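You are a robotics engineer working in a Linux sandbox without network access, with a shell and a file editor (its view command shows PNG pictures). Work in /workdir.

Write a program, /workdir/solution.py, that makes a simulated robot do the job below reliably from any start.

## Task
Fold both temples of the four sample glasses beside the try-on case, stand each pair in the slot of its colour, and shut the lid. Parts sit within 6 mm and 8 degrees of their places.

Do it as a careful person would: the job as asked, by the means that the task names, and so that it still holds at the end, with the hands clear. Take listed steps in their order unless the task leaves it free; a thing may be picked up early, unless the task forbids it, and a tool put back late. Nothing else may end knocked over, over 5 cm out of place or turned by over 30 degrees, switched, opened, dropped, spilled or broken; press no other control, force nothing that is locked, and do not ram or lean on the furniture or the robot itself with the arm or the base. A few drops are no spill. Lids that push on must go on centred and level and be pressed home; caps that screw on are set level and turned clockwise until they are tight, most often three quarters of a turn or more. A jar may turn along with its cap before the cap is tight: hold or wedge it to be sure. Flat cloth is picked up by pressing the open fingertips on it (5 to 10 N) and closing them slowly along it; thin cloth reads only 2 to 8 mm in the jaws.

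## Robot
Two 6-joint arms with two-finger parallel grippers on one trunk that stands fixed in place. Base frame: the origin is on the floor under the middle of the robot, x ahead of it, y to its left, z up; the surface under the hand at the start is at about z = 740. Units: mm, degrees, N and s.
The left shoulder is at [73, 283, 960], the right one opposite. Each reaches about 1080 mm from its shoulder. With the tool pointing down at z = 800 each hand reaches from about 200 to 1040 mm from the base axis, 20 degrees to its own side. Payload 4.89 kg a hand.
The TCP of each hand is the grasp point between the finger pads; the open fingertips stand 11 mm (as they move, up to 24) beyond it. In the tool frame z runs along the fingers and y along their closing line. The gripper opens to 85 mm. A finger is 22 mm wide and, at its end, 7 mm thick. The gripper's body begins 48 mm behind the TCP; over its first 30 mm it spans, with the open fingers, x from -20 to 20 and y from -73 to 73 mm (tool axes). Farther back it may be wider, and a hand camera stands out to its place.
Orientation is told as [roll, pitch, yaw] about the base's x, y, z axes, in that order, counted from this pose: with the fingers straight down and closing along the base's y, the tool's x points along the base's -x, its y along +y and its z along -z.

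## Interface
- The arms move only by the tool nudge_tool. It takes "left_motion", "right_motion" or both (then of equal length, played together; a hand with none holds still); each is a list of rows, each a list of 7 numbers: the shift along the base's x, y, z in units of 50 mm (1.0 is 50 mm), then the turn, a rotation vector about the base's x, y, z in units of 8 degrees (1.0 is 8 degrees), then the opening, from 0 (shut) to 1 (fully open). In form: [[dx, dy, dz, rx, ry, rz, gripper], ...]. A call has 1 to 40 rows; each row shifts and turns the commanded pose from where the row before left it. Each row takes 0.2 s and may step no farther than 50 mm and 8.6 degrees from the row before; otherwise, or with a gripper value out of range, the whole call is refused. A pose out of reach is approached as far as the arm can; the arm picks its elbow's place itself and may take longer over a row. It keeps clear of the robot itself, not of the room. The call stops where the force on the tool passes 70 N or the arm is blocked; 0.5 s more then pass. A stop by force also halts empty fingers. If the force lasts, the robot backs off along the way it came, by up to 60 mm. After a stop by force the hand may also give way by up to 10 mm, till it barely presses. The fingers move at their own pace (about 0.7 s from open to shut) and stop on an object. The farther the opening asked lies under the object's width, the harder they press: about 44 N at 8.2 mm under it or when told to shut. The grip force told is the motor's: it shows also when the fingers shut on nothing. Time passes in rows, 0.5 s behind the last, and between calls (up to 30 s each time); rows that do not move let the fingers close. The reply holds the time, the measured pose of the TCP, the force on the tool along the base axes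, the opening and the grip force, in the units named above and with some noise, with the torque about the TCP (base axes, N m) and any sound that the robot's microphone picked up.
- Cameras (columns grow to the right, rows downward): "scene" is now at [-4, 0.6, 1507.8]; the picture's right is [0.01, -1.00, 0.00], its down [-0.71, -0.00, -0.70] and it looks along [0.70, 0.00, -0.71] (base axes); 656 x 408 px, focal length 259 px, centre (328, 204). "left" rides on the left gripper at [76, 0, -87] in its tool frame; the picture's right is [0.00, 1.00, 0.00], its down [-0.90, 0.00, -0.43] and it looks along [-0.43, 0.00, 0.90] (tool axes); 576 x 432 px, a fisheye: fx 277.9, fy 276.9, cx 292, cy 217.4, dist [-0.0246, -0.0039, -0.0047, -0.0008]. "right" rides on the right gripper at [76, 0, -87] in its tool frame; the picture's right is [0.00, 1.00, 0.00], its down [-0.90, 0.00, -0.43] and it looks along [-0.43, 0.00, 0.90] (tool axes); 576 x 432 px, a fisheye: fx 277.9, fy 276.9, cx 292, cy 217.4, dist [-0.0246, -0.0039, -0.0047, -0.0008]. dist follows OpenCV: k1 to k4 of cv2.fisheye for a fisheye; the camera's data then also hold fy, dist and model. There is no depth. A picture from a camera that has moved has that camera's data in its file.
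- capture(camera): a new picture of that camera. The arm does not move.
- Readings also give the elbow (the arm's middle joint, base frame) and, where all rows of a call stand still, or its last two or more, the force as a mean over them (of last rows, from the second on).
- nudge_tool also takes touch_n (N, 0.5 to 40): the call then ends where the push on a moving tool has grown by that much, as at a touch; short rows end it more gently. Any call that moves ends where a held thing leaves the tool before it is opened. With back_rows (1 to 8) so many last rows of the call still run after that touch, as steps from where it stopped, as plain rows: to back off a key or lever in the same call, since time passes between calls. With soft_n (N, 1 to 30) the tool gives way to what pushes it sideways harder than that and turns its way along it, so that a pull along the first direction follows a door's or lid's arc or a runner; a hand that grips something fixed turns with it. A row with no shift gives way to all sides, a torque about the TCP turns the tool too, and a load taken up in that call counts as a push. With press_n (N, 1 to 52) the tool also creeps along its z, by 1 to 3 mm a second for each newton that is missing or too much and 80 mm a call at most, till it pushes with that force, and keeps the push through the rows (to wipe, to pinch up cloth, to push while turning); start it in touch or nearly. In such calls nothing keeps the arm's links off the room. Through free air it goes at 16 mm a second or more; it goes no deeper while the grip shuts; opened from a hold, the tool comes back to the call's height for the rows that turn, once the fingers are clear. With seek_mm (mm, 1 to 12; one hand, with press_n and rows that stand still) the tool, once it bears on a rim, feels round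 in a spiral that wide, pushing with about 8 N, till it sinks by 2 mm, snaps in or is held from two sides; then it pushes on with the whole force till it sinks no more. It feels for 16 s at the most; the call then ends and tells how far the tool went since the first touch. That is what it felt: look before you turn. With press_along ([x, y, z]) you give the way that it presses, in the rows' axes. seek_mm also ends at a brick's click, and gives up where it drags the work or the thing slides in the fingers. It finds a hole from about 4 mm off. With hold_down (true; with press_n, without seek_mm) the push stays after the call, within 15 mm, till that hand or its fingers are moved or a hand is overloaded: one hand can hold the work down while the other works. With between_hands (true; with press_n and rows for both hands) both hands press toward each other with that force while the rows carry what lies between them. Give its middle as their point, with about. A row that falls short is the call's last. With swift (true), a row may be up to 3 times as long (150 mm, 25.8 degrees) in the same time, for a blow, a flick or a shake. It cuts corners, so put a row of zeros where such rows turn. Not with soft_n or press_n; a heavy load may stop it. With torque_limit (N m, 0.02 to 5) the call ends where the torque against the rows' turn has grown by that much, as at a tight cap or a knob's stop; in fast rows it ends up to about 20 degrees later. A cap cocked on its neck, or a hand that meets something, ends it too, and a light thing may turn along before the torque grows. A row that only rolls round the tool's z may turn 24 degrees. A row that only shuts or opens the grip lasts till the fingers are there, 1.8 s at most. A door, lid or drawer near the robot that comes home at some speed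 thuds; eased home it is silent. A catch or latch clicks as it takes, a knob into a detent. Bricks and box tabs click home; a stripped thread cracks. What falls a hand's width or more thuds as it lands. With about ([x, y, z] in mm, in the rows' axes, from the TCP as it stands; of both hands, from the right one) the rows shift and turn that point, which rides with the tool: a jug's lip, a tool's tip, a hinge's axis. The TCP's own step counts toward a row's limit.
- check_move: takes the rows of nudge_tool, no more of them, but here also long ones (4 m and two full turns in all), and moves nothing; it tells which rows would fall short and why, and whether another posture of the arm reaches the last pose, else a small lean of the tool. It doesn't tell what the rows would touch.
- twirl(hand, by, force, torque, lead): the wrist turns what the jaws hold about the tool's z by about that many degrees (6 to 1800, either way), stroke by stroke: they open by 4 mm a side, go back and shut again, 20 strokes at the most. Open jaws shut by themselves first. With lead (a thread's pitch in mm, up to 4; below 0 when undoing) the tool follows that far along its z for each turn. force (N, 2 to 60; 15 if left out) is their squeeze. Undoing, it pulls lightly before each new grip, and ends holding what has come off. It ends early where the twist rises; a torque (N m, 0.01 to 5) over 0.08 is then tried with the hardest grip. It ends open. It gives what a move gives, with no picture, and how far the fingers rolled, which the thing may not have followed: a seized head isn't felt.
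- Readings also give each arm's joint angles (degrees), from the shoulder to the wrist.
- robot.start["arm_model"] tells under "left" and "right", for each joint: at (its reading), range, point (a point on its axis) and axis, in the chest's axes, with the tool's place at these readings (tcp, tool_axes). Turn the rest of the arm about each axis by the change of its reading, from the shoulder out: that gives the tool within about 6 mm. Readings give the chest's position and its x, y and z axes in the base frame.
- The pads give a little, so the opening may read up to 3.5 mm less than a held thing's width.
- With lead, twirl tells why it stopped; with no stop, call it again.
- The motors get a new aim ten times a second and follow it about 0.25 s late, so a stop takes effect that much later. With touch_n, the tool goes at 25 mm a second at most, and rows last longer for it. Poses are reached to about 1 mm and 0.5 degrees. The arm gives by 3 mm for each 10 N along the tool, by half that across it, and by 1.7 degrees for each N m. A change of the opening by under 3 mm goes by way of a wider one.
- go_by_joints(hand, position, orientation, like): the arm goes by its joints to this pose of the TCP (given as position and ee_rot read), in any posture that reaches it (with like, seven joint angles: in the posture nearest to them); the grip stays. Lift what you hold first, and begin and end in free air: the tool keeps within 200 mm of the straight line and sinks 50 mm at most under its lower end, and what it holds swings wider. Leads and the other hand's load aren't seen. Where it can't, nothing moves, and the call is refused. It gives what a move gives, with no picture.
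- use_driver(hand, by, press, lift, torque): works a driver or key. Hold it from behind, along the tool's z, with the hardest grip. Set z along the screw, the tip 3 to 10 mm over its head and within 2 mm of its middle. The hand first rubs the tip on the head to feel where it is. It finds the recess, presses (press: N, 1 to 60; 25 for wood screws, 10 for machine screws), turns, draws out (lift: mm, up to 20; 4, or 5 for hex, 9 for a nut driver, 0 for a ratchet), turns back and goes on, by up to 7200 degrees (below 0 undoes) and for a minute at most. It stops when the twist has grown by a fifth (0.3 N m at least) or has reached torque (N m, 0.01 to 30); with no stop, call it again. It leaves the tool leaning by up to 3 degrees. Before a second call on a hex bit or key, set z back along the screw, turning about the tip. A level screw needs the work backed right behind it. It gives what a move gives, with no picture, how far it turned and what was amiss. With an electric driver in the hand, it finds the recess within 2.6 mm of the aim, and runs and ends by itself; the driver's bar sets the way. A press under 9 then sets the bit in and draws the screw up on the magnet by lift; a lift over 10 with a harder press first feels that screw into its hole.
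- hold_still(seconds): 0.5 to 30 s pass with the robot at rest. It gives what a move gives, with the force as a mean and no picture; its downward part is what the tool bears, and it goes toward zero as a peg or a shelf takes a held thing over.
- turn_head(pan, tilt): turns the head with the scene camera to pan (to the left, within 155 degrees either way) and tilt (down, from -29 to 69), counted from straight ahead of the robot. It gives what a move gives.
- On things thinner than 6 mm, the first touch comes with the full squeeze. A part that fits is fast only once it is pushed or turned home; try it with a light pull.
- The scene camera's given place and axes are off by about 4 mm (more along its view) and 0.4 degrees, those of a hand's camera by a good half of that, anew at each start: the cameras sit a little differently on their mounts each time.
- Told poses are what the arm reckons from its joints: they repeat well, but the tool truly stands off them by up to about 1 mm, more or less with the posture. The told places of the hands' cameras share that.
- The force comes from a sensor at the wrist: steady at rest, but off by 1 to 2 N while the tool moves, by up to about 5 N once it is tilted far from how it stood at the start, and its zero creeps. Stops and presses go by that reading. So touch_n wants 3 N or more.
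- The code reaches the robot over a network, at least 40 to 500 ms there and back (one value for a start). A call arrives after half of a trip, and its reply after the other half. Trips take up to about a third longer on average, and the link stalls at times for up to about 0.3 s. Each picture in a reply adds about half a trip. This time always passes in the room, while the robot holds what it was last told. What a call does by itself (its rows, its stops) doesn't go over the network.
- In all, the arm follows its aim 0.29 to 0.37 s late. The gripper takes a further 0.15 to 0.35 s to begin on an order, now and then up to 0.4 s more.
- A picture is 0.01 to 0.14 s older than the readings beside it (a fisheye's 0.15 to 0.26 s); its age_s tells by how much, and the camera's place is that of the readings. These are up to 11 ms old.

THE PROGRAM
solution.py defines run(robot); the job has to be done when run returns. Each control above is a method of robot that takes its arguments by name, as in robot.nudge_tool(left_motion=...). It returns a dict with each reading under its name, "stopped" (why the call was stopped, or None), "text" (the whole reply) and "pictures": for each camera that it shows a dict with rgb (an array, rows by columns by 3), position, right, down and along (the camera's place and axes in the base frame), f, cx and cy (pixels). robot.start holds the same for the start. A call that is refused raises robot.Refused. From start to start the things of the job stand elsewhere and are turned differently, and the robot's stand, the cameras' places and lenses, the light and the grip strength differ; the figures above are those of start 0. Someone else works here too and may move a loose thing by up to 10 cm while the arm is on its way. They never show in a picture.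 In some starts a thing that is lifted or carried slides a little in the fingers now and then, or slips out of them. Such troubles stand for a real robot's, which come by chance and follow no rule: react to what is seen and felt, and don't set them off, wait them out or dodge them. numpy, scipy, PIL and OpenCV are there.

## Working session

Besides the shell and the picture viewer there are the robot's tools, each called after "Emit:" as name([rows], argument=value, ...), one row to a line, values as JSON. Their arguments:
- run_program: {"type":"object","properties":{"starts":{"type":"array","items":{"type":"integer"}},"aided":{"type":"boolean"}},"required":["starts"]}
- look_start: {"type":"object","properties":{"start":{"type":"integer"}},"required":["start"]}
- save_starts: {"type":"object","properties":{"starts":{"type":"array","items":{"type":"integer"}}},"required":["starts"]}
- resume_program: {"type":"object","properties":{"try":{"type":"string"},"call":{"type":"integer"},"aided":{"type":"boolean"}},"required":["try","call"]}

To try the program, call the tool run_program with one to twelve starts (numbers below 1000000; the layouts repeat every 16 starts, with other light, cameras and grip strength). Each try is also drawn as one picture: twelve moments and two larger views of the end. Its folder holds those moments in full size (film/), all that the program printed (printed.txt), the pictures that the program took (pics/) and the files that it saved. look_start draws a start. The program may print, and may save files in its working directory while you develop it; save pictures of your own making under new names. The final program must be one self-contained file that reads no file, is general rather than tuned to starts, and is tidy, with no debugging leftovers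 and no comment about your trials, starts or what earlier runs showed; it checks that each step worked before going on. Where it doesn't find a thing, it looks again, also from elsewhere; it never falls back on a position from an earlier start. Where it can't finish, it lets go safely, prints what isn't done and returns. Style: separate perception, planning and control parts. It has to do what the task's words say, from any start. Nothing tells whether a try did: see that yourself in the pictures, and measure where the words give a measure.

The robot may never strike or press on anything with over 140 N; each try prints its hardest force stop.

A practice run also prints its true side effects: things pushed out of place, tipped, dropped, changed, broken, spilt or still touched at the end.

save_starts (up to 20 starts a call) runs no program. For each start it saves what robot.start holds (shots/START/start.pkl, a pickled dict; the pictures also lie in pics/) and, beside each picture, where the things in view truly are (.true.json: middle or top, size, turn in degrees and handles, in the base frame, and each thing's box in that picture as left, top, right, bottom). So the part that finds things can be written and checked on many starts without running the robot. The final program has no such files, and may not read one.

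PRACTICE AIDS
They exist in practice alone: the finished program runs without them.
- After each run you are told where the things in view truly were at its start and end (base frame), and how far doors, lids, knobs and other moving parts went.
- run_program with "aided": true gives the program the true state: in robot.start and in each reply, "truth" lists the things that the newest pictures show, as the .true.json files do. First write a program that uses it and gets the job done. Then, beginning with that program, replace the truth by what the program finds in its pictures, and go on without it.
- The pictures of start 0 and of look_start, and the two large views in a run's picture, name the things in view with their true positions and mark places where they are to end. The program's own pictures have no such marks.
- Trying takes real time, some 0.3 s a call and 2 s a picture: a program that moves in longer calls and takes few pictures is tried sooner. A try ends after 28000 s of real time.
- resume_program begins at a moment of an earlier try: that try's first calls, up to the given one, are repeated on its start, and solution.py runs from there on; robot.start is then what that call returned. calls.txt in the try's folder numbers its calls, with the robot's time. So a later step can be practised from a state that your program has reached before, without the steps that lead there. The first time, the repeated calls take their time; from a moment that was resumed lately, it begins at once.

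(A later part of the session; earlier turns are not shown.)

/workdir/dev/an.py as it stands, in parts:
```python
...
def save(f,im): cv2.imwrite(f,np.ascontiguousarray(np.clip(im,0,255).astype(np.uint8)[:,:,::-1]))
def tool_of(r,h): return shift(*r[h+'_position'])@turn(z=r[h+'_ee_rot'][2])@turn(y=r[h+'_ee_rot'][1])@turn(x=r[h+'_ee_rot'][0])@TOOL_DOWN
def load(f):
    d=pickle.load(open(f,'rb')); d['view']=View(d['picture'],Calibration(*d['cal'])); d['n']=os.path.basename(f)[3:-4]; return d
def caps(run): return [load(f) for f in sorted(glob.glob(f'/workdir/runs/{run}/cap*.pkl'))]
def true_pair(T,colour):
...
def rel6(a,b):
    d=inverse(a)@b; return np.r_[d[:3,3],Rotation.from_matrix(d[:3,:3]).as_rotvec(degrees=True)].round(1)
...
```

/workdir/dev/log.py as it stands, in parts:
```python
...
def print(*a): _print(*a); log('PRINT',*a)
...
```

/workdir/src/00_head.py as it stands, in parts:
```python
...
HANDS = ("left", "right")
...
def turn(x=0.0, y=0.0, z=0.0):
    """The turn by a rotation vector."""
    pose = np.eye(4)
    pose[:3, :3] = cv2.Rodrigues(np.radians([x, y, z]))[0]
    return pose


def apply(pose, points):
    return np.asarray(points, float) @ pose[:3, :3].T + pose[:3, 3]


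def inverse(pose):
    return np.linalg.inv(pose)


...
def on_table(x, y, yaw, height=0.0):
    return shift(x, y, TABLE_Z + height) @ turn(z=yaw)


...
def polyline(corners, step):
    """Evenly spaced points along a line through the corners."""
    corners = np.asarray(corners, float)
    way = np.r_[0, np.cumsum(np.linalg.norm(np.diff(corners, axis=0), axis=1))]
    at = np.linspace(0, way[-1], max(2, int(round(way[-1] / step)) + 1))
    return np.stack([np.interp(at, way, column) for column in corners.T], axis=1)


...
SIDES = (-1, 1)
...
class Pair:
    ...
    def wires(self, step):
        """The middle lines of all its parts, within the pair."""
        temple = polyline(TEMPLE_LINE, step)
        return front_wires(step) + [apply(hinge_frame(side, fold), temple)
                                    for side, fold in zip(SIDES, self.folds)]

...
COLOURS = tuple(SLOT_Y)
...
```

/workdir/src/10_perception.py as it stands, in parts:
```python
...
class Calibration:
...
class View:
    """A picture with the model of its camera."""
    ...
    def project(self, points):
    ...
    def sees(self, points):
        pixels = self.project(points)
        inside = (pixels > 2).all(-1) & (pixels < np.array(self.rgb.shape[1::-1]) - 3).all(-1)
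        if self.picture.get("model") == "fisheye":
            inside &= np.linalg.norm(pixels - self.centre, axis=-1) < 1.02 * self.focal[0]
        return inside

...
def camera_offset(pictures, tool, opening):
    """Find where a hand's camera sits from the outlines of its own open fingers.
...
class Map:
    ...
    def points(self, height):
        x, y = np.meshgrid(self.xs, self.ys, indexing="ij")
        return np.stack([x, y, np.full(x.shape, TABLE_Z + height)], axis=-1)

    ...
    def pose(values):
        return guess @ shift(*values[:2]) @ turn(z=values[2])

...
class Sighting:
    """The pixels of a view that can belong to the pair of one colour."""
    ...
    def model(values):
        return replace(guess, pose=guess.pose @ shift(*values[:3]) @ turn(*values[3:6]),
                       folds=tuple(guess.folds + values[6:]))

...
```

```bash
cd /workdir && cut -c1-210 runs/011_start7/log.txt | head -90; grep -h STORED runs/011_start1/log.txt runs/011_start8/log.txt runs/008_start0/log.txt | cut -c1-250
```

```text
[13s c8] case [694.5, -11.0] -3.2 | true d [-0.5, 0.9] dyaw 0.2
[13s c8] locate teal [681.7, -231.2, 740.0] yaw -130.0 lean 0.0 folds [-0.5, 0.1] [66.8, 352.3] | true [0.3, -0.7, -0.3, -0.0, -0.0, 0.1] (-0.0, -0.0) 4.9s
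[13s c8] locate red [908.6, -94.1, 740.0] yaw 157.4 lean 0.0 folds [-1.1, 1.1] [59.9, 299.1] | true [1.1, 1.5, -0.3, -0.0, 0.0, -0.4] (0, 0.0) 5.8s
[13s c8] locate yellow [627.1, 166.6, 740.0] yaw -1.6 lean 0.0 folds [0.1, -0.1] [93.7, 331.0] | true [-1.2, 1.4, -0.3, -0.0, 0.0, 0.3] (0.0, 0.0) 6.7s
[13s c8] locate purple [902.1, 151.8, 740.0] yaw -9.1 lean 0.0 folds [0.1, -0.1] [74.3, 356.0] | true [-2.6, 2.8, -0.3, -0.0, -0.0, 1.1] (0.0, 0) 6.3s
[13s c8] table [500.0, 1060.0, -395.0, 400.0] {'left': ([4.7, 0.4, 5.4], [0.98, 1.0, 1.0]), 'right': ([-0.8, 2.7, -2.7], [0.95, 1.0, 1.01])}
[13s c8] plan_storing yellow left grip [-41.4, -1.3, 49.3] st [545.0, 250.0, 764.0] yaw -105 push 215 cost 522 0.4s
[48s c13] locate yellow [629.0, 167.0, 740.0] yaw -1.7 lean 0.0 folds [-0.4, -1.7] [92.7, 98.1] | true [-3.0, 0.9, -0.3, -0.0, 0.0, 0.4] (0.0, 0.0) 0.2s
[57s c17] picked, opening 7.7
[67s c21] held [545.0, 250.5, 763.6] yaw -104.8 lean 0.2 folds [-0.3, 1.4] | true [-3.8, 0.8, 0.1, -0.4, -0.2, 0.9] (0.0, 0.0)
[89s c29] held [547.2, 252.6, 768.3] yaw -103.9 lean 1.4 folds [0.3, 89.5] | true [-1.5, -0.9, -5.6, -1.9, 1.2, 0.1] (0.0, 89.0)
[111s c37] held [545.1, 249.4, 764.4] yaw -105.0 lean 0.2 folds [85.8, 89.5] | true [-1.9, -1.2, -4.7, -1.9, 1.3, -0.2] (85.2, 89.0)
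[128s c42] case [695.1, -11.6] -3.2 | true d [-1.2, 1.6] dyaw 0.2
[128s c43] held [695.1, 5.1, 790.3] yaw -3.5 lean 0.1 folds [82.1, 85.8] | true [-0.5, 0.1, -5.5, -2.4, 1.1, 0.1] (85.1, 89.0)
[135s c46]    . left [658.1, 7.8, 796.6] F [1.8, 0.4, -0.1] o 7.7 TOUCH row 6 ( 
[137s c48] case [695.3, -11.7] -3.2 | true d [-1.4, 1.7] dyaw 0.2
[137s c49] held [695.8, 6.2, 789.2] yaw -3.0 lean 0.4 folds [83.1, 80.7] | true [-0.2, 0.1, -5.5, -2.3, 0.6, -0.0] (85.2, 89.0)
[144s c52]    . left [658.2, 7.5, 796.1] F [1.0, -0.1, 0.8] o 7.7 TOUCH row 7 ( 
[146s c54] case [695.2, -11.7] -3.2 | true d [-1.3, 1.7] dyaw 0.2
[146s c55] held [696.2, 5.4, 789.9] yaw -3.6 lean 0.2 folds [81.9, 85.7] | true [0.5, -0.1, -5.1, -2.3, 0.8, 0.1] (85.2, 89.0)
[154s c58]    . left [657.3, 7.3, 795.8] F [2.4, -0.3, 0.0] o 7.7 TOUCH row 7 ( 
[156s c60] case [695.3, -11.8] -3.2 | true d [-1.4, 1.7] dyaw 0.2
[156s c61] held [696.4, 6.1, 789.5] yaw -3.6 lean 0.2 folds [83.2, 81.3] | true [0.4, 0.4, -4.7, -1.7, 0.3, 0.2] (85.2, 89.0)
[163s c64]    . left [658.3, 8.1, 795.6] F [2.1, -0.1, 1.3] o 7.7 TOUCH row 7 ( 
[165s c65] PRINT Trying again: the yellow pair doesn't go into its slot.
[174s c68]    . left [658.1, 123.3, 790.5] F [1.8, -0.3, 1.5] o 7.7 TOUCH row 4 ( 
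[174s c68] release [696.5, 124.4, 745.3] yaw 0.0 lean 0.4 folds [83.2, 81.3]
[189s c76] case [694.9, -10.9] -3.1 | true d [-1.0, 0.9] dyaw 0.1
[189s c76] plan_storing teal right grip [41.4, -1.3, 49.3] st [620.0, -300.0, 764.0] yaw -30 push 310 cost 488 0.4s
[208s c81] locate teal [681.9, -228.0, 740.0] yaw -129.2 lean 0.0 folds [-1.1, -0.3] [93.8, 97.2] | true [2.9, 1.2, -0.3, -0.0, 0.0, -0.7] (-0.0, -0.0) 0.2s
[217s c85] picked, opening 7.7
[228s c89] held [619.6, -301.3, 763.8] yaw -29.9 lean 0.2 folds [1.4, 1.0] | true [1.9, 1.5, -0.1, 0.0, -0.2, -1.1] (0.1, 0.0)
[250s c97] held [619.6, -300.0, 763.9] yaw -29.9 lean 0.2 folds [90.1, 1.2] | true [2.2, 1.0, -0.2, -0.5, -0.5, -0.7] (89.0, 0.0)
[271s c105] held [623.6, -302.8, 767.7] yaw -30.4 lean 1.8 folds [89.6, 85.7] | true [-2.1, 0.7, -4.0, 0.2, 1.0, -0.5] (89.0, 85.2)
[291s c110] case [695.0, -10.2] -2.9 | true d [-1.0, 0.2] dyaw -0.1
[291s c111] held [694.2, -29.1, 789.5] yaw 177.2 lean 0.3 folds [86.5, 81.4] | true [-1.3, 0.8, -3.8, -0.3, 1.2, -0.6] (89.0, 85.2)
[298s c114]    . right [656.2, -26.1, 795.3] F [-0.6, -1.1, 0.1] o 7.7 TOUCH row 7 ( 
[301s c116] case [694.9, -10.2] -2.9 | true d [-0.9, 0.2] dyaw -0.1
[301s c117] held [693.9, -28.0, 789.1] yaw 176.7 lean 0.5 folds [85.9, 81.3] | true [-1.4, 1.9, -4.4, -0.4, 0.8, -0.1] (89.0, 85.2)
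[308s c120]    . right [656.0, -25.6, 795.2] F [-0.2, -1.0, -1.0] o 7.7 TOUCH row 7 ( 
[310s c122] case [694.8, -10.3] -2.9 | true d [-0.8, 0.3] dyaw -0.1
[310s c123] held [694.0, -28.1, 789.7] yaw 176.7 lean 0.2 folds [86.1, 81.4] | true [-1.3, 1.8, -5.0, -0.2, 0.5, -0.1] (89.0, 85.2)
[317s c126]    . right [655.9, -25.7, 794.9] F [-1.1, -1.3, -1.1] o 7.7 TOUCH row 8 ( 
[319s c128] case [694.9, -10.6] -3.0 | true d [-0.9, 0.5] dyaw -0.0
[319s c129] held [693.7, -27.8, 790.1] yaw 177.2 lean 0.2 folds [86.2, 81.5] | true [-1.4, 2.1, -4.4, 0.1, 0.1, -0.7] (89.0, 85.2)
[326s c132]    . right [655.8, -26.7, 794.7] F [-0.8, -0.9, -1.3] o 7.7 TOUCH row 7 ( 
[329s c133] PRINT Trying again: the teal pair doesn't go into its slot.
[338s c136]    . right [657.2, -149.5, 789.8] F [-1.2, -1.1, -0.9] o 7.7 TOUCH row 4 ( 
[338s c136] release [695.2, -150.1, 744.8] yaw -180.0 lean 0.2 folds [86.2, 81.5]
[352s c144] case [694.8, -10.9] -3.1 | true d [-0.9, 0.9] dyaw 0.1
[352s c144] plan_storing yellow left grip [41.4, -1.3, 49.3] st [695.0, 200.0, 764.0] yaw 90 push 310 cost 415 0.5s
[370s c149] locate yellow [696.4, 121.9, 745.3] yaw 0.1 lean 0.4 folds [85.4, 88.9] [91.5, 100.0] | true [-0.5, 4.1, -5.6, 0.2, 0.4, -0.1] (85.2, 89.0) 0.1s
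[379s c153] picked, opening 6.7
[388s c157] held [695.2, 203.1, 760.6] yaw 88.1 lean 1.1 folds [85.4, 90.3] | true [-1.2, 1.9, -0.9, -0.4, 1.1, -0.6] (85.2, 89.0)
[405s c162] case [695.2, -11.4] -3.2 | true d [-1.2, 1.3] dyaw 0.2
[405s c163] held [697.5, 18.9, 789.7] yaw 176.7 lean 0.2 folds [84.7, 90.9] | true [-1.9, 0.5, -2.0, -1.2, 0.8, -0.5] (85.2, 89.0)
[412s c166]    . left [658.0, 21.1, 801.4] F [2.4, 0.1, 0.3] o 6.7 TOUCH row 9 ( 
[412s c166] release [698.0, 18.4, 748.2] yaw 176.8 lean 0.2 folds [84.7, 90.9]
[416s c169] STORED [('yellow', [3.5, 28.2, 4.7, 0.0, 0.0, 179.6])]
[428s c175] case [694.8, -11.0] -3.1 | true d [-0.8, 1.0] dyaw 0.1
[428s c175] plan_storing teal right grip [-41.4, -1.3, 49.3] st [695.0, -225.0, 764.0] yaw 90 push 230 cost 413 2.4s
[451s c180] locate teal [695.4, -151.1, 744.8] yaw 179.6 lean 0.2 folds [89.1, 85.5] [93.5, 97.2] | true [-1.6, -0.1, -5.1, -0.1, 0.2, 0.4] (89.0, 85.2) 0.1s
[460s c184] picked, opening 6.7
[470s c188] held [694.0, -224.3, 764.8] yaw 90.3 lean 0.1 folds [90.3, 85.8] | true [-1.8, 0.7, -6.1, -1.1, 0.5, 1.8] (89.0, 85.2)
[483s c191]    OPENING right 6.7 -> 5.8 25.7 [695.5, -225.2, 763.7] yaw 89.8 lean 0.2 folds [90.3, 85.8] rows 23 right  [[1.0, 0.0, 0.0], [0.0, 1.0, 0.0], [0.0, 0.0, 1.0]] head pan, tilt: [3.6, 46.2]
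[487s c193] case [694.7, -10.6] -2.9 | true d [-0.7, 0.6] dyaw -0.1
[487s c194] held [690.9, -41.7, 783.3] yaw -3.1 lean 1.5 folds [91.3, 85.6] | true [-0.6, -0.6, -3.5, -3.3, -2.1, 0.9] (89.0, 85.1)
[494s c197]    . right [652.0, -39.5, 806.1] F [-0.4, -0.9, -1.3] o 5.8 TOUCH row 7 ( 
[496s c199] case [694.7, -10.8] -3.0 | true d [-0.8, 0.7] dyaw -0.0
[496s c200] held [692.7, -41.6, 789.9] yaw -3.0 lean 0.2 folds [90.9, 84.8] | true [-1.3, -0.6, -4.2, -3.4, -1.1, 1.3] (89.0, 85.0)
[503s c203]    . right [651.7, -39.7, 805.9] F [-0.7, -1.3, -2.6] o 5.8 TOUCH row 8 ( 
[506s c205] case [695.0, -10.7] -3.0 | true d [-1.0, 0.7] dyaw -0.0
[506s c206] held [692.7, -41.8, 789.3] yaw -3.0 lean 0.2 folds [91.1, 85.0] | true [-1.5, -0.4, -4.6, -3.4, -0.6, 1.3] (89.0, 85.2)
[513s c209]    . right [651.9, -40.4, 805.8] F [-1.3, -0.9, -1.6] o 5.8 TOUCH row 7 ( 
[515s c211] case [695.0, -10.6] -2.9 | true d [-1.0, 0.6] dyaw -0.1
[515s c212] held [693.8, -41.0, 789.5] yaw -3.0 lean 0.2 folds [91.0, 84.9] | true [-1.6, -0.2, -4.8, -3.4, -0.5, 1.7] (89.0, 85.1)
[522s c215]    . right [651.7, -39.2, 806.0] F [-0.4, -1.6, -1.4] o 5.8 TOUCH row 6 ( 
[524s c216] PRINT Trying again: the teal pair doesn't go into its slot.
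[535s c219]    . right [653.3, 123.9, 800.8] F [-0.6, -1.8, -0.8] o 5.8 TOUCH row 4 ( 
[535s c219] release [695.4, 125.5, 746.1] yaw -0.2 lean 0.3 folds [91.0, 84.9]
[550s c227] case [694.0, -10.8] -3.0 | true d [-0.0, 0.8] dyaw -0.0
[550s c227] plan_storing teal left grip [41.4, -1.3, 49.3] st [695.0, 200.0, 764.0] yaw 90 push 310 cost 443 1.1s
[571s c232] locate teal [692.7, 123.0, 746.1] yaw -0.2 lean 0.3 folds [89.2, 85.5] [91.9, 99.1] | true [0.2, 3.0, -6.4, -0.2, 0.3, 0.2] (89.0, 85.2) 0.2s
[580s c236] picked, opening 6.7
[590s c240] held [694.4, 203.2, 758.5] yaw 88.8 lean 0.6 folds [89.7, 85.7] | true [-2.5, 2.2, -1.8, -0.2, 1.0, -1.0] (89.0, 85.2)
[606s c243]    OPENING left 6.7 -> 6.1 26.5 [695.0, 199.6, 763.8] yaw 89.8 lean 0.1 folds [89.7, 85.7] rows 33 left  [[1.0, 0.0, 0.0], [0.0, 1.0, 0.0], [0.0, 0.0, 1.0]] head pan, tilt: [3.6, 46.2]
[609s c245] case [695.1, -10.6] -3.2 | true d [-1.1, 0.5] dyaw 0.2
[609s c246] held [693.7, -27.4, 789.7] yaw 177.1 lean 0.3 folds [91.2, 85.2] | true [-3.6, -1.5, -4.0, -3.2, 0.9, -0.1] (89.0, 85.1)
[616s c249]    . left [655.3, -26.3, 803.6] F [2.3, 0.1, 0.8] o 6.1 TOUCH row 7 ( 
[619s c251] case [695.1, -10.5] -3.3 | true d [-1.2, 0.4] dyaw 0.3
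[144s c50] STORED [('yellow', [-1.0, 27.5, 4.7, 0.0, 0.0, 179.4])]
[256s c97] STORED [('yellow', [-1.0, 27.5, 4.7, 0.0, 0.0, 179.4]), ('teal', [1.4, -19.3, 4.7, -0.0, -0.0, -179.6])]
[368s c144] STORED [('red', [0.0, 75.3, 4.7, 0.0, 0.0, 179.9]), ('yellow', [-1.0, 27.5, 4.7, 0.0, 0.0, 179.4]), ('teal', [1.4, -19.3, 4.7, -0.0, -0.0, -179.6])]
[538s c211] STORED [('red', [0.0, 75.3, 4.7, 0.0, 0.0, 179.9]), ('purple', [-1.0, -75.0, 4.7, 0.0, 0.0, 0.4]), ('yellow', [-1.0, 27.5, 4.7, 0.0, 0.0, 179.4]), ('teal', [1.4, -19.3, 4.7, -0.0, -0.0, -179.6])]
[144s c49] STORED [('yellow', [-0.2, 28.2, 4.7, 0.0, 0.0, 179.9])]
[263s c96] STORED [('teal', [-1.0, -19.7, 4.7, -0.0, -0.0, -179.9]), ('yellow', [-0.2, 28.2, 4.7, 0.0, 0.0, 179.9])]
[378s c143] STORED [('teal', [-1.0, -19.7, 4.7, -0.0, -0.0, -179.9]), ('yellow', [-0.2, 28.2, 4.7, 0.0, 0.0, 179.9]), ('purple', [-0.1, -77.4, 4.7, 0.0, 0.0, 0.1])]
[497s c190] STORED [('teal', [-1.0, -19.7, 4.7, -0.0, -0.0, -179.9]), ('yellow', [-0.2, 28.2, 4.7, 0.0, 0.0, 179.9]), ('purple', [-0.1, -77.4, 4.7, 0.0, 0.0, 0.1]), ('red', [0.1, 77.4, 4.7, -0.0, -0.0, -179.3])]
```

```bash
cd /workdir && cut -c1-200 runs/011_start4/log.txt | grep -v -E 'case |held|picked' | sed -n 1,60p; ls runs/011_start7 | head -5; python3 - <<'E'
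import json,glob
f=glob.glob('shots/0/pics/*scene*.true.json')+glob.glob('shots/0/*scene*.true.json'); print(f)
for t in json.load(open(f[0]))[:40] if isinstance(json.load(open(f[0])),list) else [json.load(open(f[0]))]:
    print(str(t)[:330])
E
```

```text
[10s c8] locate teal [597.1, -257.4, 740.0] yaw 158.0 lean 0.0 folds [-0.2, 0.8] [67.9, 324.5] | true [-0.2, 0.6, -0.3, 0.0, 0.0, 0.2] (0.0, 0.0) 5.8s
[10s c8] locate red [842.1, -142.7, 740.0] yaw 148.5 lean 0.0 folds [-1.1, 1.0] [74.9, 290.3] | true [1.6, 1.3, -0.3, -0.0, 0.0, 0.5] (0, 0.0) 5.4s
[10s c8] locate purple [808.9, 10.1, 740.0] yaw -49.1 lean 0.0 folds [1.2, -1.5] [71.2, 290.3]  5.5s
[10s c8] locate yellow [550.7, 118.5, 740.0] yaw -16.3 lean 0.0 folds [-0.7, 0.6] [79.1, 297.7] | true [-0.2, 1.5, -0.3, -0.0, -0.0, 0.3] (0.0, 0.0) 6.8s
[10s c8] table [445.0, 1010.0, -440.0, 350.0] {'left': ([4.2, -2.9, 1.2], [1.0, 1.0, 0.98]), 'right': ([4.8, 0.2, 2.0], [1.01, 1.0, 1.0])}
[10s c8] plan_storing yellow left grip [-41.4, -1.3, 49.3] st [515.0, 180.0, 764.0] yaw -105 push 230 cost 440 0.6s
[43s c13] locate yellow [552.5, 118.0, 740.0] yaw -16.5 lean 0.0 folds [-0.4, -1.2] [92.5, 100.0] | true [-2.0, 1.5, -0.3, -0.0, -0.0, 0.5] (0.0, 0.0) 0.2s
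[95s c33]    . right [550.1, 165.6, 778.6] F [2.9, -0.5, 1.1] o 0.0 TOUCH row 14  
[122s c46]    . left [566.9, -60.5, 795.5] F [0.2, 0.8, -1.0] o 7.6 TOUCH row 11  
[122s c46] release [608.6, -58.3, 746.5] yaw 1.1 lean 0.4 folds [82.2, 78.0]
[125s c49] STORED [('yellow', [-0.4, 18.0, 4.7, 0.0, 0.0, -0.7])]
[136s c55] plan_storing teal right grip [-41.4, -1.3, 49.3] st [640.0, -345.0, 764.0] yaw 60 push 230 cost 380 2.4s
[159s c60] locate teal [593.9, -257.8, 740.0] yaw 157.2 lean 0.0 folds [-0.1, -1.6] [93.3, 100.0] | true [-2.9, -1.0, -0.3, -0.0, -0.0, 1.0] (0.0, 0.0) 0.2s
[192s c72]    . left [611.7, -327.0, 777.4] F [-1.0, 1.7, -2.1] o 0.0 TOUCH row 15  
[212s c80]    . left [611.6, -321.8, 777.6] F [-2.4, 1.8, -2.1] o 0.0 TOUCH row 14  
[238s c93]    . right [567.0, -106.9, 794.9] F [-0.1, 0.0, 0.5] o 7.6 TOUCH row 11  
[238s c93] release [608.7, -104.9, 745.9] yaw 1.1 lean 0.4 folds [85.0, 90.8]
[242s c96] STORED [('teal', [-2.0, -29.9, 4.7, 0.0, 0.0, -1.6]), ('yellow', [-0.4, 17.0, 4.7, 0.0, 0.0, -0.7])]
[253s c102] plan_storing purple None 0.1s
[253s c102] plan_storing red None 0.5s
[253s c102] plan_shifting purple left grip [-71.8, 36.6, 26.0] st [765.0, 30.0, 764.0] yaw -75 push None cost 0 0.2s
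[270s c107] locate purple [809.3, 10.1, 740.0] yaw -49.8 lean 0.0 folds [-0.2, -1.3] [94.5, 95.4] | true [-1.7, 1.0, -0.3, -0.0, -0.0, 0.2] (-0.0, -0.0) 0.1s
[282s c113]    . left [782.4, 108.7, 765.8] F [0.0, 0.1, 0.0] o 3.2 TOUCH row 4 ( 
[282s c113] release [765.6, 29.8, 740.2] yaw -75.0 lean 0.3 folds [-0.2, -1.3]
[298s c121] locate purple [597.3, -4.0, 740.0] yaw -179.1 lean 0.0 folds [0.0, -2.0] [75.3, 148.1]  2.5s
[298s c121] plan_storing purple None 0.1s
[298s c121] plan_storing red None 0.6s
[298s c121] plan_shifting purple None 0.2s
[298s c121] plan_shifting red right grip [-38.5, -1.6, 48.5] st [815.0, -220.0, 764.0] yaw 165 push None cost 0 0.2s
[316s c126] locate red [837.5, -141.4, 740.0] yaw 148.8 lean 0.0 folds [-0.4, -1.3] [94.0, 94.4] | true [-2.9, 0.1, -0.3, -0.0, 0.0, 0.9] (0.0, 0.0) 0.2s
[328s c132] release [814.6, -220.2, 740.1] yaw 165.1 lean 0.3 folds [-0.4, -1.3]
[345s c140] locate red [818.8, -223.4, 740.0] yaw 165.5 lean 0.3 folds [-1.4, 1.1] [71.5, 169.4] | true [2.1, -0.9, -0.3, 0.0, 0.3, 0.5] (0, 0.3) 2.8s
[345s c140] plan_storing purple None 0.2s
[345s c140] plan_storing red None 2.0s
[345s c140] plan_shifting purple None 0.2s
[345s c140] plan_shifting red right grip [-38.5, -1.6, 48.5] st [815.0, -220.0, 764.0] yaw 165 push None cost 0 0.2s
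[365s c145] locate red [814.1, -221.4, 740.1] yaw 165.1 lean 0.3 folds [-0.2, -0.8] [95.2, 94.9] | true [-2.9, -0.2, -0.3, 0.0, 0.3, 0.7] (0.0, 0.3) 0.1s
[376s c151] release [815.4, -220.6, 740.1] yaw 165.3 lean 0.2 folds [-0.2, -0.8]
[392s c159] locate red [819.4, -223.5, 740.0] yaw 165.9 lean 0.0 folds [-0.9, 1.2] [70.9, 170.4] | true [1.8, -1.1, -0.3, 0.0, 0.0, 0.1] (0, 0.5) 3.0s
[392s c159] plan_storing purple None 0.2s
[392s c159] plan_storing red None 1.8s
[392s c159] plan_shifting purple None 0.2s
[392s c159] plan_shifting red right grip [-38.5, -1.6, 48.5] st [815.0, -220.0, 764.0] yaw 165 push None cost 0 0.2s
[410s c164] locate red [814.9, -221.8, 740.0] yaw 165.5 lean 0.0 folds [-0.1, -1.0] [94.8, 95.4] | true [-3.0, -0.6, -0.3, -0.0, -0.0, 0.3] (0.0, 0.5) 0.1s
[422s c170]    . right [852.2, -228.7, 789.3] F [0.2, 0.0, 1.7] o 7.6 TOUCH row 4 ( 
[422s c170] release [814.8, -220.4, 740.6] yaw 164.9 lean 0.3 folds [-0.1, -1.0]
[438s c178] locate red [817.9, -224.0, 740.7] yaw 165.6 lean 0.3 folds [-0.2, 1.4] [71.3, 169.9] | true [1.4, -1.7, -1.0, -0.2, -0.2, 0.4] (0, 0.5) 2.7s
[438s c178] plan_storing purple None 0.2s
[438s c178] plan_storing red None 3.8s
[438s c178] plan_shifting purple None 0.2s
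[438s c178] plan_shifting red right grip [-41.4, -1.3, 49.3] st [815.0, -220.0, 764.0] yaw 165 push None cost 0 0.2s
[459s c183] locate red [814.3, -222.1, 740.6] yaw 165.2 lean 0.3 folds [0.4, -0.9] [95.3, 100.0] | true [-2.6, -0.8, -1.0, -0.2, -0.2, 0.5] (0.4, 0.5) 0.1s
[471s c189]    . right [855.0, -229.3, 789.8] F [0.9, -0.3, 3.0] o 7.6 TOUCH row 4 ( 
[471s c189] release [814.8, -219.8, 740.4] yaw 165.0 lean 0.1 folds [0.4, -0.9]
[487s c197] locate red [817.5, -223.3, 740.4] yaw 165.7 lean 0.1 folds [-0.4, 1.5] [71.4, 171.3] | true [1.8, -0.9, -0.7, -0.0, -0.1, 0.3] (0, 0.6) 3.0s
[487s c197] plan_storing purple None 0.2s
[487s c197] plan_storing red None 4.2s
[487s c197] plan_shifting purple None 0.3s
[487s c197] plan_shifting red right grip [-41.4, -1.3, 49.3] st [815.0, -220.0, 764.0] yaw 165 push None cost 0 0.2s
[510s c202] locate red [813.2, -221.3, 740.4] yaw 165.3 lean 0.1 folds [0.4, -1.1] [94.1, 99.1] | true [-2.9, -0.0, -0.7, -0.0, -0.1, 0.9] (0.4, 0.6) 0.2s
calls.txt
cap002.pkl
cap004.pkl
cap006.pkl
cap008.pkl
['shots/0/pics/000_scene.true.json']
{'time_s': 0.0, 'things': [{'name': 'try-on case', 'centre': [791.0, 64.0, 753.0], 'size': [196.0, 176.0, 26.0], 'yaw': -79.0, 'tilt': 0, 'foot_top_z': [740.0, 766.0], 'box': [289, 179, 341, 216]}, {'name': 'sample glasses', 'centre': [876.0, -120.0, 758.0], 'size': [142.0, 16.0, 37.0], 'yaw': 166.0, 'tilt': 0, 'foot_top_z': [74
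```

```bash
cd /workdir && cat > /tmp/o1.py <<'E'
import sys; sys.path.insert(0,'/workdir/dev')
from an import *
def zoom(d,colour,S=3,est=None):
    v=d['view']; t=true_pair(d['truth'],colour)
    P=v.project(t.points(2)); lo=np.maximum(P.min(0)-15,0).astype(int); hi=np.minimum(P.max(0)+15,[576,432]).astype(int)
    im=np.clip(v.rgb[lo[1]:hi[1],lo[0]:hi[0]],0,255).astype(np.uint8)
    im=cv2.resize(im,None,fx=S,fy=S,interpolation=cv2.INTER_CUBIC)
    for u in ((P-lo+0.5)*S-0.5).round().astype(int): cv2.circle(im,tuple(map(int,u)),1,(0,0,255),-1)
    return im
if __name__=='__main__':
    ims=[zoom(load('/workdir/runs/011_start7/cap013.pkl'),'yellow',3),zoom(load('/workdir/runs/011_start7/cap081.pkl'),'teal',3)]
    H=max(i.shape[0] for i in ims)
    save('/tmp/a.png',np.hstack([np.pad(i,((0,H-i.shape[0]),(0,4),(0,0))) for i in ims]))
E
python3 /tmp/o1.py
```

```text
(no output)
```

View /tmp/a.png

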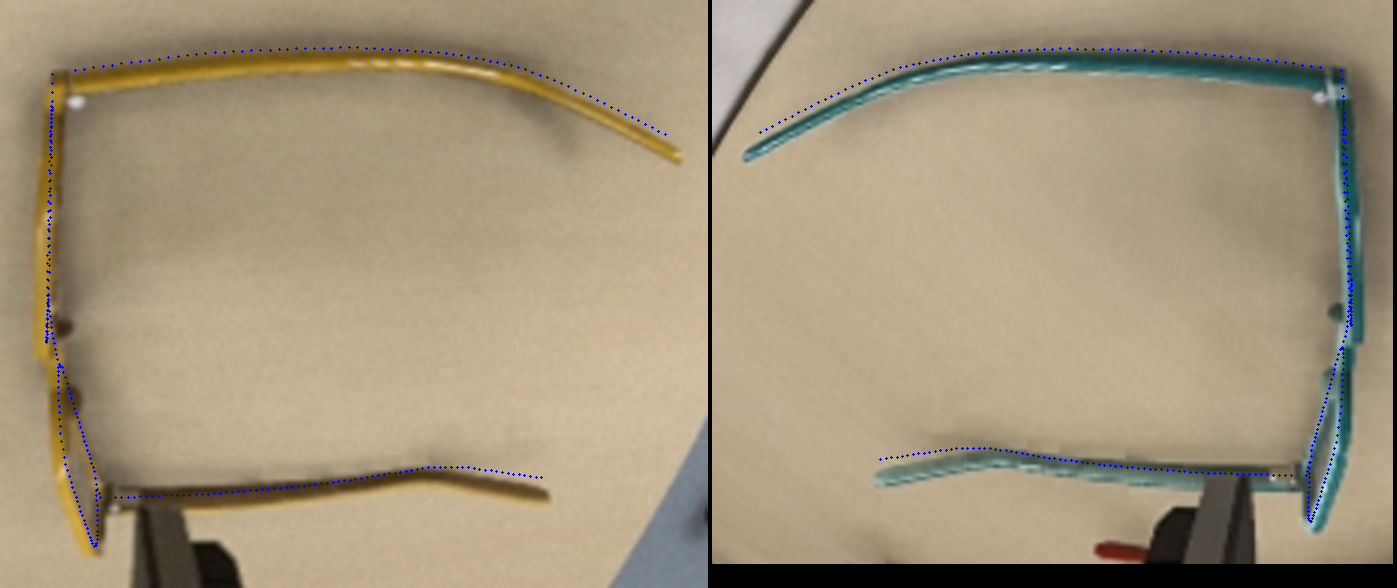

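```bash
cd /workdir && cat > dev/bundle.py <<'E'
import sys; sys.path.insert(0,'/workdir/dev')
from an import *
from scipy.optimize import least_squares
def true_case(T):
    G=[t for t in T or [] if t['name']=='try-on case']
    return on_table(*G[0]['centre'][:2],G[0]['yaw']+90) if G else None
def observations(run,hand):
    obs=[]
    for d in caps(run):
        if d['camera']!=hand or not d['truth']: continue
        case=true_case(d['truth']); case=d['case'] if case is None else case
        if case is None: continue
        gains=d['cal'][1]
        v=View(d['picture'],Calibration((0,0,0),gains))
        for c in COLOURS:
            t=true_pair(d['truth'],c)
            if t is None: continue
            if np.abs(apply(inverse(case),t.pose[:3,3])[:2]).max()<100 and t.pose[2,3]<760: continue
            if len([x for x in d['truth'] if x['name'].startswith(c) and 'temple' in x['name']])<2: continue
            P=t.points(1.5); dist=np.linalg.norm(P.mean(0)-v.position)
            if dist>420 or v.sees(P).mean()<0.9: continue
            s=Sighting(v,c,case)
            if len(s.pixels)<100: continue
            obs.append((d,v,t,s,dist))
    return obs
def cam(v,x):
    w=View.__new__(View); w.__dict__.update(v.__dict__)
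    w.position=v.position+x[:3]@v.axes; w.axes=turn(*x[3:6])[:3,:3]@v.axes
    return w
def links(obs,x,reach,model=lambda t:t):
    L=[]
    for d,v,t,s,dist in obs:
        t=model(t); W=t.wires(1.5); ends=np.cumsum([len(w) for w in W])-1; nb=np.arange(ends[-1]+1)+1; nb[ends]=ends-1
        P=t.points(1.5); w=cam(v,x); at=w.project(P); size=np.linalg.norm(P-w.position,axis=1)/278
        dd,i=cKDTree(at).query(s.pixels); k=dd*size[i]<reach
        k&=np.random.default_rng(0).random(len(k))<500/max(k.sum(),1)
        i=i[k]; al=at[nb[i]]-at[i]; al/=np.linalg.norm(al,axis=1,keepdims=True)+1e-9
        L.append((v,P[i],s.pixels[k],al[:,::-1]*[1,-1]*size[i,None],np.sqrt(s.weights[k]),i))
    return L
def fit(obs,x0):
    x=np.r_[x0,0,0,0.]
    for reach in (9,7,6,5,5):
        L=links(obs,x,reach)
        f=lambda x:np.r_[np.concatenate([((cam(v,x).project(P)-px)*n).sum(1)*w for v,P,px,n,w,i in L])/6,x[3:]/0.25]
        x=least_squares(f,x).x
    return x
if __name__=='__main__':
  for run in sys.argv[1:]:
    for hand in HANDS:
        obs=observations(run,hand); off=np.array([d['cal'][0] for d in caps(run) if d['camera']==hand][-1])
        x=fit(obs,off); print(run,hand,len(obs),'finger',off.round(1),'bundle',x.round(2),'diff',(x[:3]-off).round(1),flush=True)
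E
python3 dev/bundle.py 008_start0 011_start1 011_start4 011_start7 011_start8
```

```text
008_start0 left 38 finger [-0.8  1.2  1.5] bundle [-1.43 -2.9   1.75  0.54 -0.37 -0.05] diff [-0.7 -4.1  0.2]
008_start0 right 36 finger [-0.6  0.8  3.5] bundle [ 0.52 -1.97  5.06  0.31 -0.14 -0.1 ] diff [ 1.1 -2.7  1.6]
011_start1 left 27 finger [-1.7  1.4  0.3] bundle [-1.67 -1.29  1.46  0.45 -0.32  0.25] diff [ 0.1 -2.7  1.2]
011_start1 right 26 finger [ 0.6 -0.  -3.3] bundle [ 0.87 -1.06 -3.6   0.08 -0.17 -0.16] diff [ 0.3 -1.  -0.3]
011_start4 left 12 finger [ 4.2 -2.9  1.2] bundle [ 3.97 -4.99  2.82  0.08 -0.11 -0.08] diff [-0.2 -2.1  1.6]
011_start4 right 25 finger [4.8 0.2 2. ] bundle [ 3.35 -3.04  2.49  0.   -0.21  0.26] diff [-1.4 -3.3  0.5]
011_start7 left 114 finger [4.7 0.4 5.4] bundle [ 5.36 -2.61  6.25 -0.16  0.01  0.1 ] diff [ 0.6 -3.   0.8]
011_start7 right 119 finger [-0.8  2.7 -2.7] bundle [ 0.54 -0.89 -1.88  0.15  0.18 -0.19] diff [ 1.4 -3.6  0.8]
011_start8 left 22 finger [ 1.2  0.7 -0.2] bundle [ 2.05 -1.95 -0.25  0.18 -0.07 -0.24] diff [ 0.8 -2.6 -0. ]
011_start8 right 27 finger [-1.5 -1.3  5.8] bundle [-0.8  -3.1   6.01  0.03 -0.08 -0.11] diff [ 0.7 -1.8  0.2]
```

```bash
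cd /workdir && cat > /tmp/o2.py <<'E'
import sys; sys.path.insert(0,'/workdir/dev')
from bundle import *
ims=[]
for run,hand,x in (('011_start7','left',[5.36,-2.61,6.25,-0.16,0.01,0.1]),('011_start8','right',[-0.8,-3.1,6.01,0.03,-0.08,-0.11])):
    D=[d for d in caps(run)[:4] if d['camera']==hand]; d=D[-1]
    v=cam(View(d['picture']),np.array(x)); tool=tool_of(d['readings'],hand); o=d['readings'][hand+'_opening']
    rgb=np.max([e['picture']['rgb'] for e in D],0)
    for side in SIDES:
        inner,outer=side*o/2,side*(o/2+7.5)
        pts=np.vstack([polyline([(11,outer,-15),(11,outer,10),(11,inner,10),(-11,inner,10),(-11,inner,-20)],1),polyline([(11,inner,10),(11,inner,-15)],1)])
        P=v.project(apply(tool,pts)); lo=(P.mean(0)-[45,55]).astype(int); S=4
        im=rgb[lo[1]:lo[1]+120,lo[0]:lo[0]+90]; im=(255*(im/255.)**0.6).astype(np.uint8); im=cv2.resize(im,None,fx=S,fy=S,interpolation=cv2.INTER_CUBIC)
        for u in ((P-lo+0.5)*S-0.5).round().astype(int): cv2.circle(im,tuple(map(int,u)),1,(255,0,0),-1)
        ims.append(im)
save('/tmp/a.png',np.hstack(ims))
E
python3 /tmp/o2.py
```

```text
(no output)
```

View /tmp/a.png

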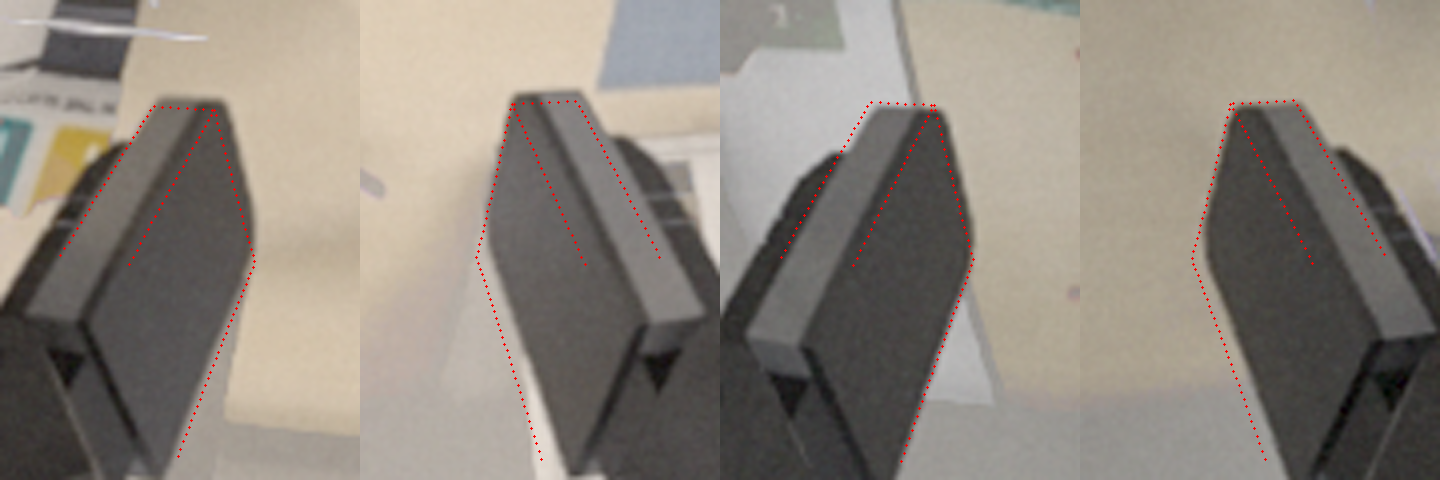

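```bash
cd /workdir && cat > /tmp/o3.py <<'E'
import sys; sys.path.insert(0,'/workdir/dev')
from bundle import *
ims=[]
for run,hand in (('011_start7','left'),('011_start8','right')):
    D=[d for d in caps(run)[:4] if d['camera']==hand]; d=D[-1]
    tool=tool_of(d['readings'],hand); o=d['readings'][hand+'_opening']
    off=camera_offset([e['picture'] for e in D],tool,o); print(off,o,apply(inverse(tool),d['picture']['position']),np.round(np.array([d['picture'][k] for k in('right','down','along')])@tool[:3,:3],3))
    v=View(d['picture'],Calibration(off))
    rgb=np.max([e['picture']['rgb'] for e in D],0)
    for side in SIDES:
        inner,outer=side*o/2,side*(o/2+7.5)
        pts=np.vstack([polyline([(11,outer,-15),(11,outer,10),(11,inner,10),(-11,inner,10),(-11,inner,-20)],1),polyline([(11,inner,10),(11,inner,-15)],1)])
        P=v.project(apply(tool,pts)); lo=(P.mean(0)-[45,55]).astype(int); S=4
        im=rgb[lo[1]:lo[1]+120,lo[0]:lo[0]+90]; im=(255*(im/255.)**0.6).astype(np.uint8); im=cv2.resize(im,None,fx=S,fy=S,interpolation=cv2.INTER_CUBIC)
        for u in ((P-lo+0.5)*S-0.5).round().astype(int): cv2.circle(im,tuple(map(int,u)),1,(255,0,0),-1)
        ims.append(im)
save('/tmp/a.png',np.hstack(ims))
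E
python3 /tmp/o3.py
```

```text
(np.float64(4.715627025613952), np.float64(-1.132498328594111), np.float64(4.666466102930794)) 85.1 [ 75.9523108   -0.93865728 -87.76483012] [[ 0.001  1.     0.001]
 [-0.903  0.001 -0.43 ]
 [-0.43   0.     0.903]]
(np.float64(-1.4768515994379805), np.float64(-1.2744480836011232), np.float64(5.798152505189831)) 85.1 [ 74.49748902   0.53054995 -86.56057212] [[ 0.002  1.    -0.002]
 [-0.903  0.001 -0.43 ]
 [-0.43   0.002  0.903]]
```

View /tmp/a.png

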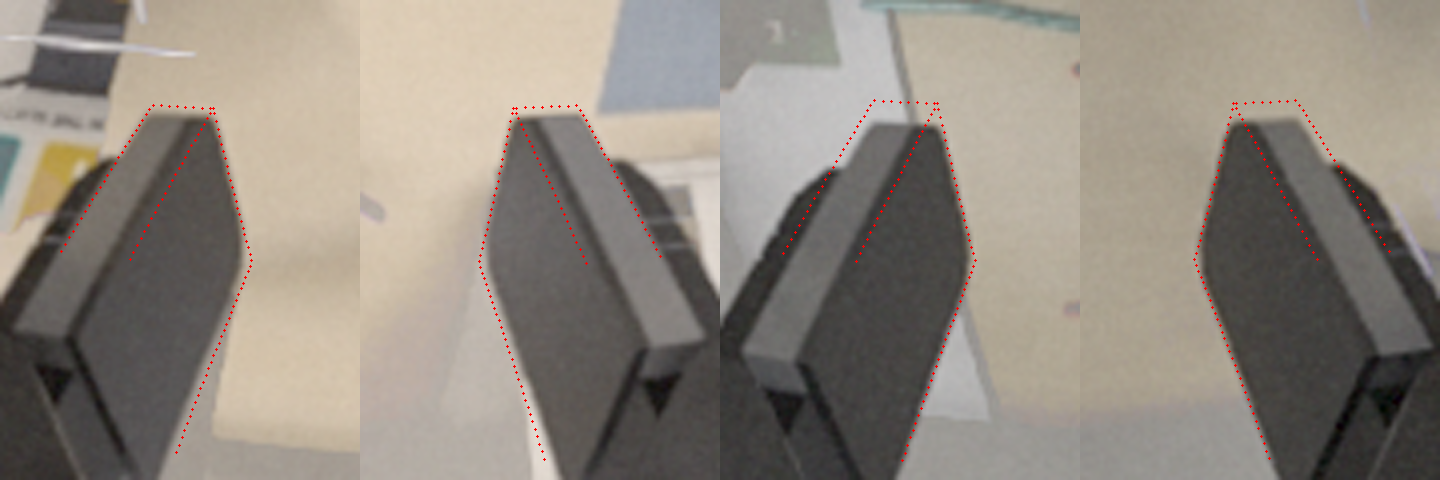

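```bash
cd /workdir && cat > /tmp/o4.py <<'E'
import sys; sys.path.insert(0,'/workdir/dev')
from an import *
def campose(p):
    P=np.eye(4); P[:3,:3]=np.array([p[k] for k in('right','down','along')]).T; P[:3,3]=p['position']; return P
M=[]
for s in range(16):
    st=pickle.load(open(f'/workdir/shots/{s}/start.pkl','rb'))
    for h in HANDS: M.append(inverse(tool_of(st,h))@campose(st['pictures'][h]))
M=np.array(M); print(M.mean(0).round(4)); print(M.std(0).round(4))
M0=M.mean(0)
for run in ('011_start1','011_start7','011_start8'):
    E=np.array([rel6(tool_of(d['readings'],d['camera']),campose(d['picture'])@inverse(M0)) for d in caps(run)])
    print(run,E.mean(0).round(2),E.std(0).round(2),np.abs(E).max(0)); print(E[:12].tolist())
E
python3 /tmp/o4.py
```

```text
[[ 1.00000e-04 -9.02700e-01 -4.30300e-01  7.57325e+01]
 [ 1.00000e+00  1.00000e-04 -0.00000e+00  1.09600e-01]
 [ 1.00000e-04 -4.30300e-01  9.02700e-01 -8.71029e+01]
 [ 0.00000e+00  0.00000e+00  0.00000e+00  1.00000e+00]]
[[9.000e-04 4.000e-04 7.000e-04 7.888e-01]
 [0.000e+00 1.100e-03 1.000e-03 7.654e-01]
 [1.100e-03 7.000e-04 4.000e-04 3.567e-01]
 [0.000e+00 0.000e+00 0.000e+00 0.000e+00]]
011_start1 [ 0.01 -0.45 -0.01  0.01  0.02  0.06] [0.63 0.63 0.5  0.05 0.07 0.05] [1.4 1.4 1.  0.1 0.1 0.1]
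[[0.3, 0.5, -0.3, 0.0, 0.1, 0.1], [0.1, 0.6, -0.2, 0.0, 0.0, 0.1], [-0.5, -0.6, 0.2, 0.0, 0.1, 0.0], [-0.9, 0.0, 0.3, -0.0, 0.1, 0.1], [-0.6, -0.8, 0.3, 0.0, -0.1, 0.1], [0.5, -0.4, -0.5, 0.1, 0.0, 0.1], [-0.5, -1.4, 0.9, -0.1, -0.0, 0.1], [0.6, -0.5, -0.6, 0.0, -0.0, 0.1], [-0.7, -1.3, 0.7, 0.1, 0.1, 0.1], [0.6, -0.2, -0.6, 0.1, -0.0, 0.0], [-0.6, -0.4, 0.5, 0.1, 0.0, 0.1], [-0.4, 0.6, -0.2, -0.0, 0.1, 0.0]]
011_start7 [ 0.04  0.1   0.05 -0.02  0.   -0.1 ] [0.77 0.63 0.27 0.06 0.07 0.05] [1.4 1.3 1.  0.2 0.1 0.2]
[[-0.5, -0.9, 0.1, 0.1, 0.0, -0.2], [0.3, -1.0, -0.6, 0.0, 0.0, -0.1], [1.2, 0.5, 0.0, 0.0, -0.1, -0.0], [1.4, 0.1, 0.2, 0.1, 0.1, -0.2], [-0.3, -0.5, -0.1, 0.0, 0.1, -0.2], [-0.9, 0.5, -0.1, 0.0, -0.1, -0.1], [0.3, 0.8, 0.1, -0.0, 0.0, 0.0], [-0.9, 0.5, 0.1, -0.1, -0.0, -0.1], [-0.6, 1.2, 0.1, -0.1, 0.0, -0.0], [-0.6, 0.4, -0.2, -0.1, -0.1, -0.1], [-0.1, 1.0, 1.0, -0.2, 0.0, -0.1], [-0.0, -0.7, -0.2, -0.1, 0.0, -0.1]]
011_start8 [-0.17 -0.11  0.04 -0.04 -0.02 -0.03] [0.67 0.68 0.5  0.07 0.06 0.05] [1.3 1.4 1.1 0.2 0.1 0.2]
[[0.8, -0.2, -0.6, -0.1, -0.1, -0.0], [0.2, 0.6, -0.4, -0.1, 0.0, -0.0], [-1.3, 0.3, -0.2, -0.0, -0.1, 0.0], [-1.2, 0.7, 0.6, -0.1, 0.0, -0.1], [-0.0, -0.9, 0.1, 0.0, 0.1, -0.2], [0.3, -0.5, -0.3, -0.0, 0.0, 0.0], [-1.1, -0.0, 0.8, -0.0, -0.1, -0.0], [0.6, -0.1, -0.5, -0.1, 0.0, -0.0], [-1.0, 0.1, 0.9, -0.1, -0.1, -0.1], [0.6, -0.3, -0.8, -0.1, 0.1, -0.0], [-0.9, 0.3, 0.8, 0.0, -0.0, 0.0], [-0.1, 0.8, -0.3, -0.1, -0.1, 0.0]]
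```

```bash
cd /workdir && cat > /tmp/o5.py <<'E'
import sys; sys.path.insert(0,'/workdir/dev')
from bundle import *
MOUNT=np.array([[0,-0.9027,-0.4303,75.75],[1,0,0,0],[0,-0.4303,0.9027,-87.05],[0,0,0,1]])
for run in ('011_start1','011_start8','008_start0'):
    for hand in HANDS:
        obs=observations(run,hand); off=np.array([d['cal'][0] for d in caps(run) if d['camera']==hand][-1])+[0,-2.7,0.7]
        out=[]
        for w in (0,0.5,1):
            o2=[]
            for d,v,t,s,dist in obs:
                P=tool_of(d['readings'],hand)@MOUNT
                v2=cam(v,np.zeros(6)); v2.position=(1-w)*v.position+w*P[:3,3]; o2.append((d,v2,t,s,dist))
            x=fit(o2,off); L=links(o2,x,5)
            r=np.concatenate([((cam(v,x).project(P)-px)*n).sum(1)*wt for v,P,px,n,wt,i in L])
            out.append((round(float(r.std()),3),x.round(1).tolist()))
        print(run,hand,out,flush=True)
E
python3 /tmp/o5.py
```

```text
011_start1 left [(1.784, [-1.7, -1.3, 1.5, 0.4, -0.3, 0.3]), (1.755, [-2.0, -1.3, 1.2, 0.4, -0.4, 0.3]), (1.742, [-2.3, -1.3, 1.0, 0.5, -0.5, 0.3])]
011_start1 right [(1.674, [0.9, -1.1, -3.6, 0.1, -0.2, -0.2]), (1.647, [0.3, -1.6, -3.2, 0.2, -0.2, -0.2]), (1.631, [-0.3, -2.2, -2.8, 0.3, -0.3, -0.1])]
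011_start8 left [(1.664, [2.1, -1.9, -0.2, 0.2, -0.1, -0.2]), (1.646, [1.7, -2.0, -0.5, 0.2, -0.1, -0.2]), (1.638, [1.4, -2.1, -0.8, 0.2, -0.2, -0.2])]
011_start8 right [(1.677, [-0.8, -3.1, 6.0, 0.0, -0.1, -0.1]), (1.65, [-0.8, -3.2, 6.6, 0.1, -0.1, -0.1]), (1.646, [-0.9, -3.2, 7.1, 0.1, -0.1, -0.1])]
008_start0 left [(1.667, [-1.4, -2.9, 1.8, 0.5, -0.4, -0.0]), (1.646, [-1.6, -2.7, 1.7, 0.5, -0.4, -0.1]), (1.655, [-1.8, -2.6, 1.6, 0.4, -0.4, -0.1])]
008_start0 right [(1.717, [0.5, -2.0, 5.1, 0.3, -0.1, -0.1]), (1.7, [0.4, -1.5, 5.2, 0.3, -0.2, -0.1]), (1.696, [0.4, -1.1, 5.4, 0.2, -0.3, -0.1])]
```

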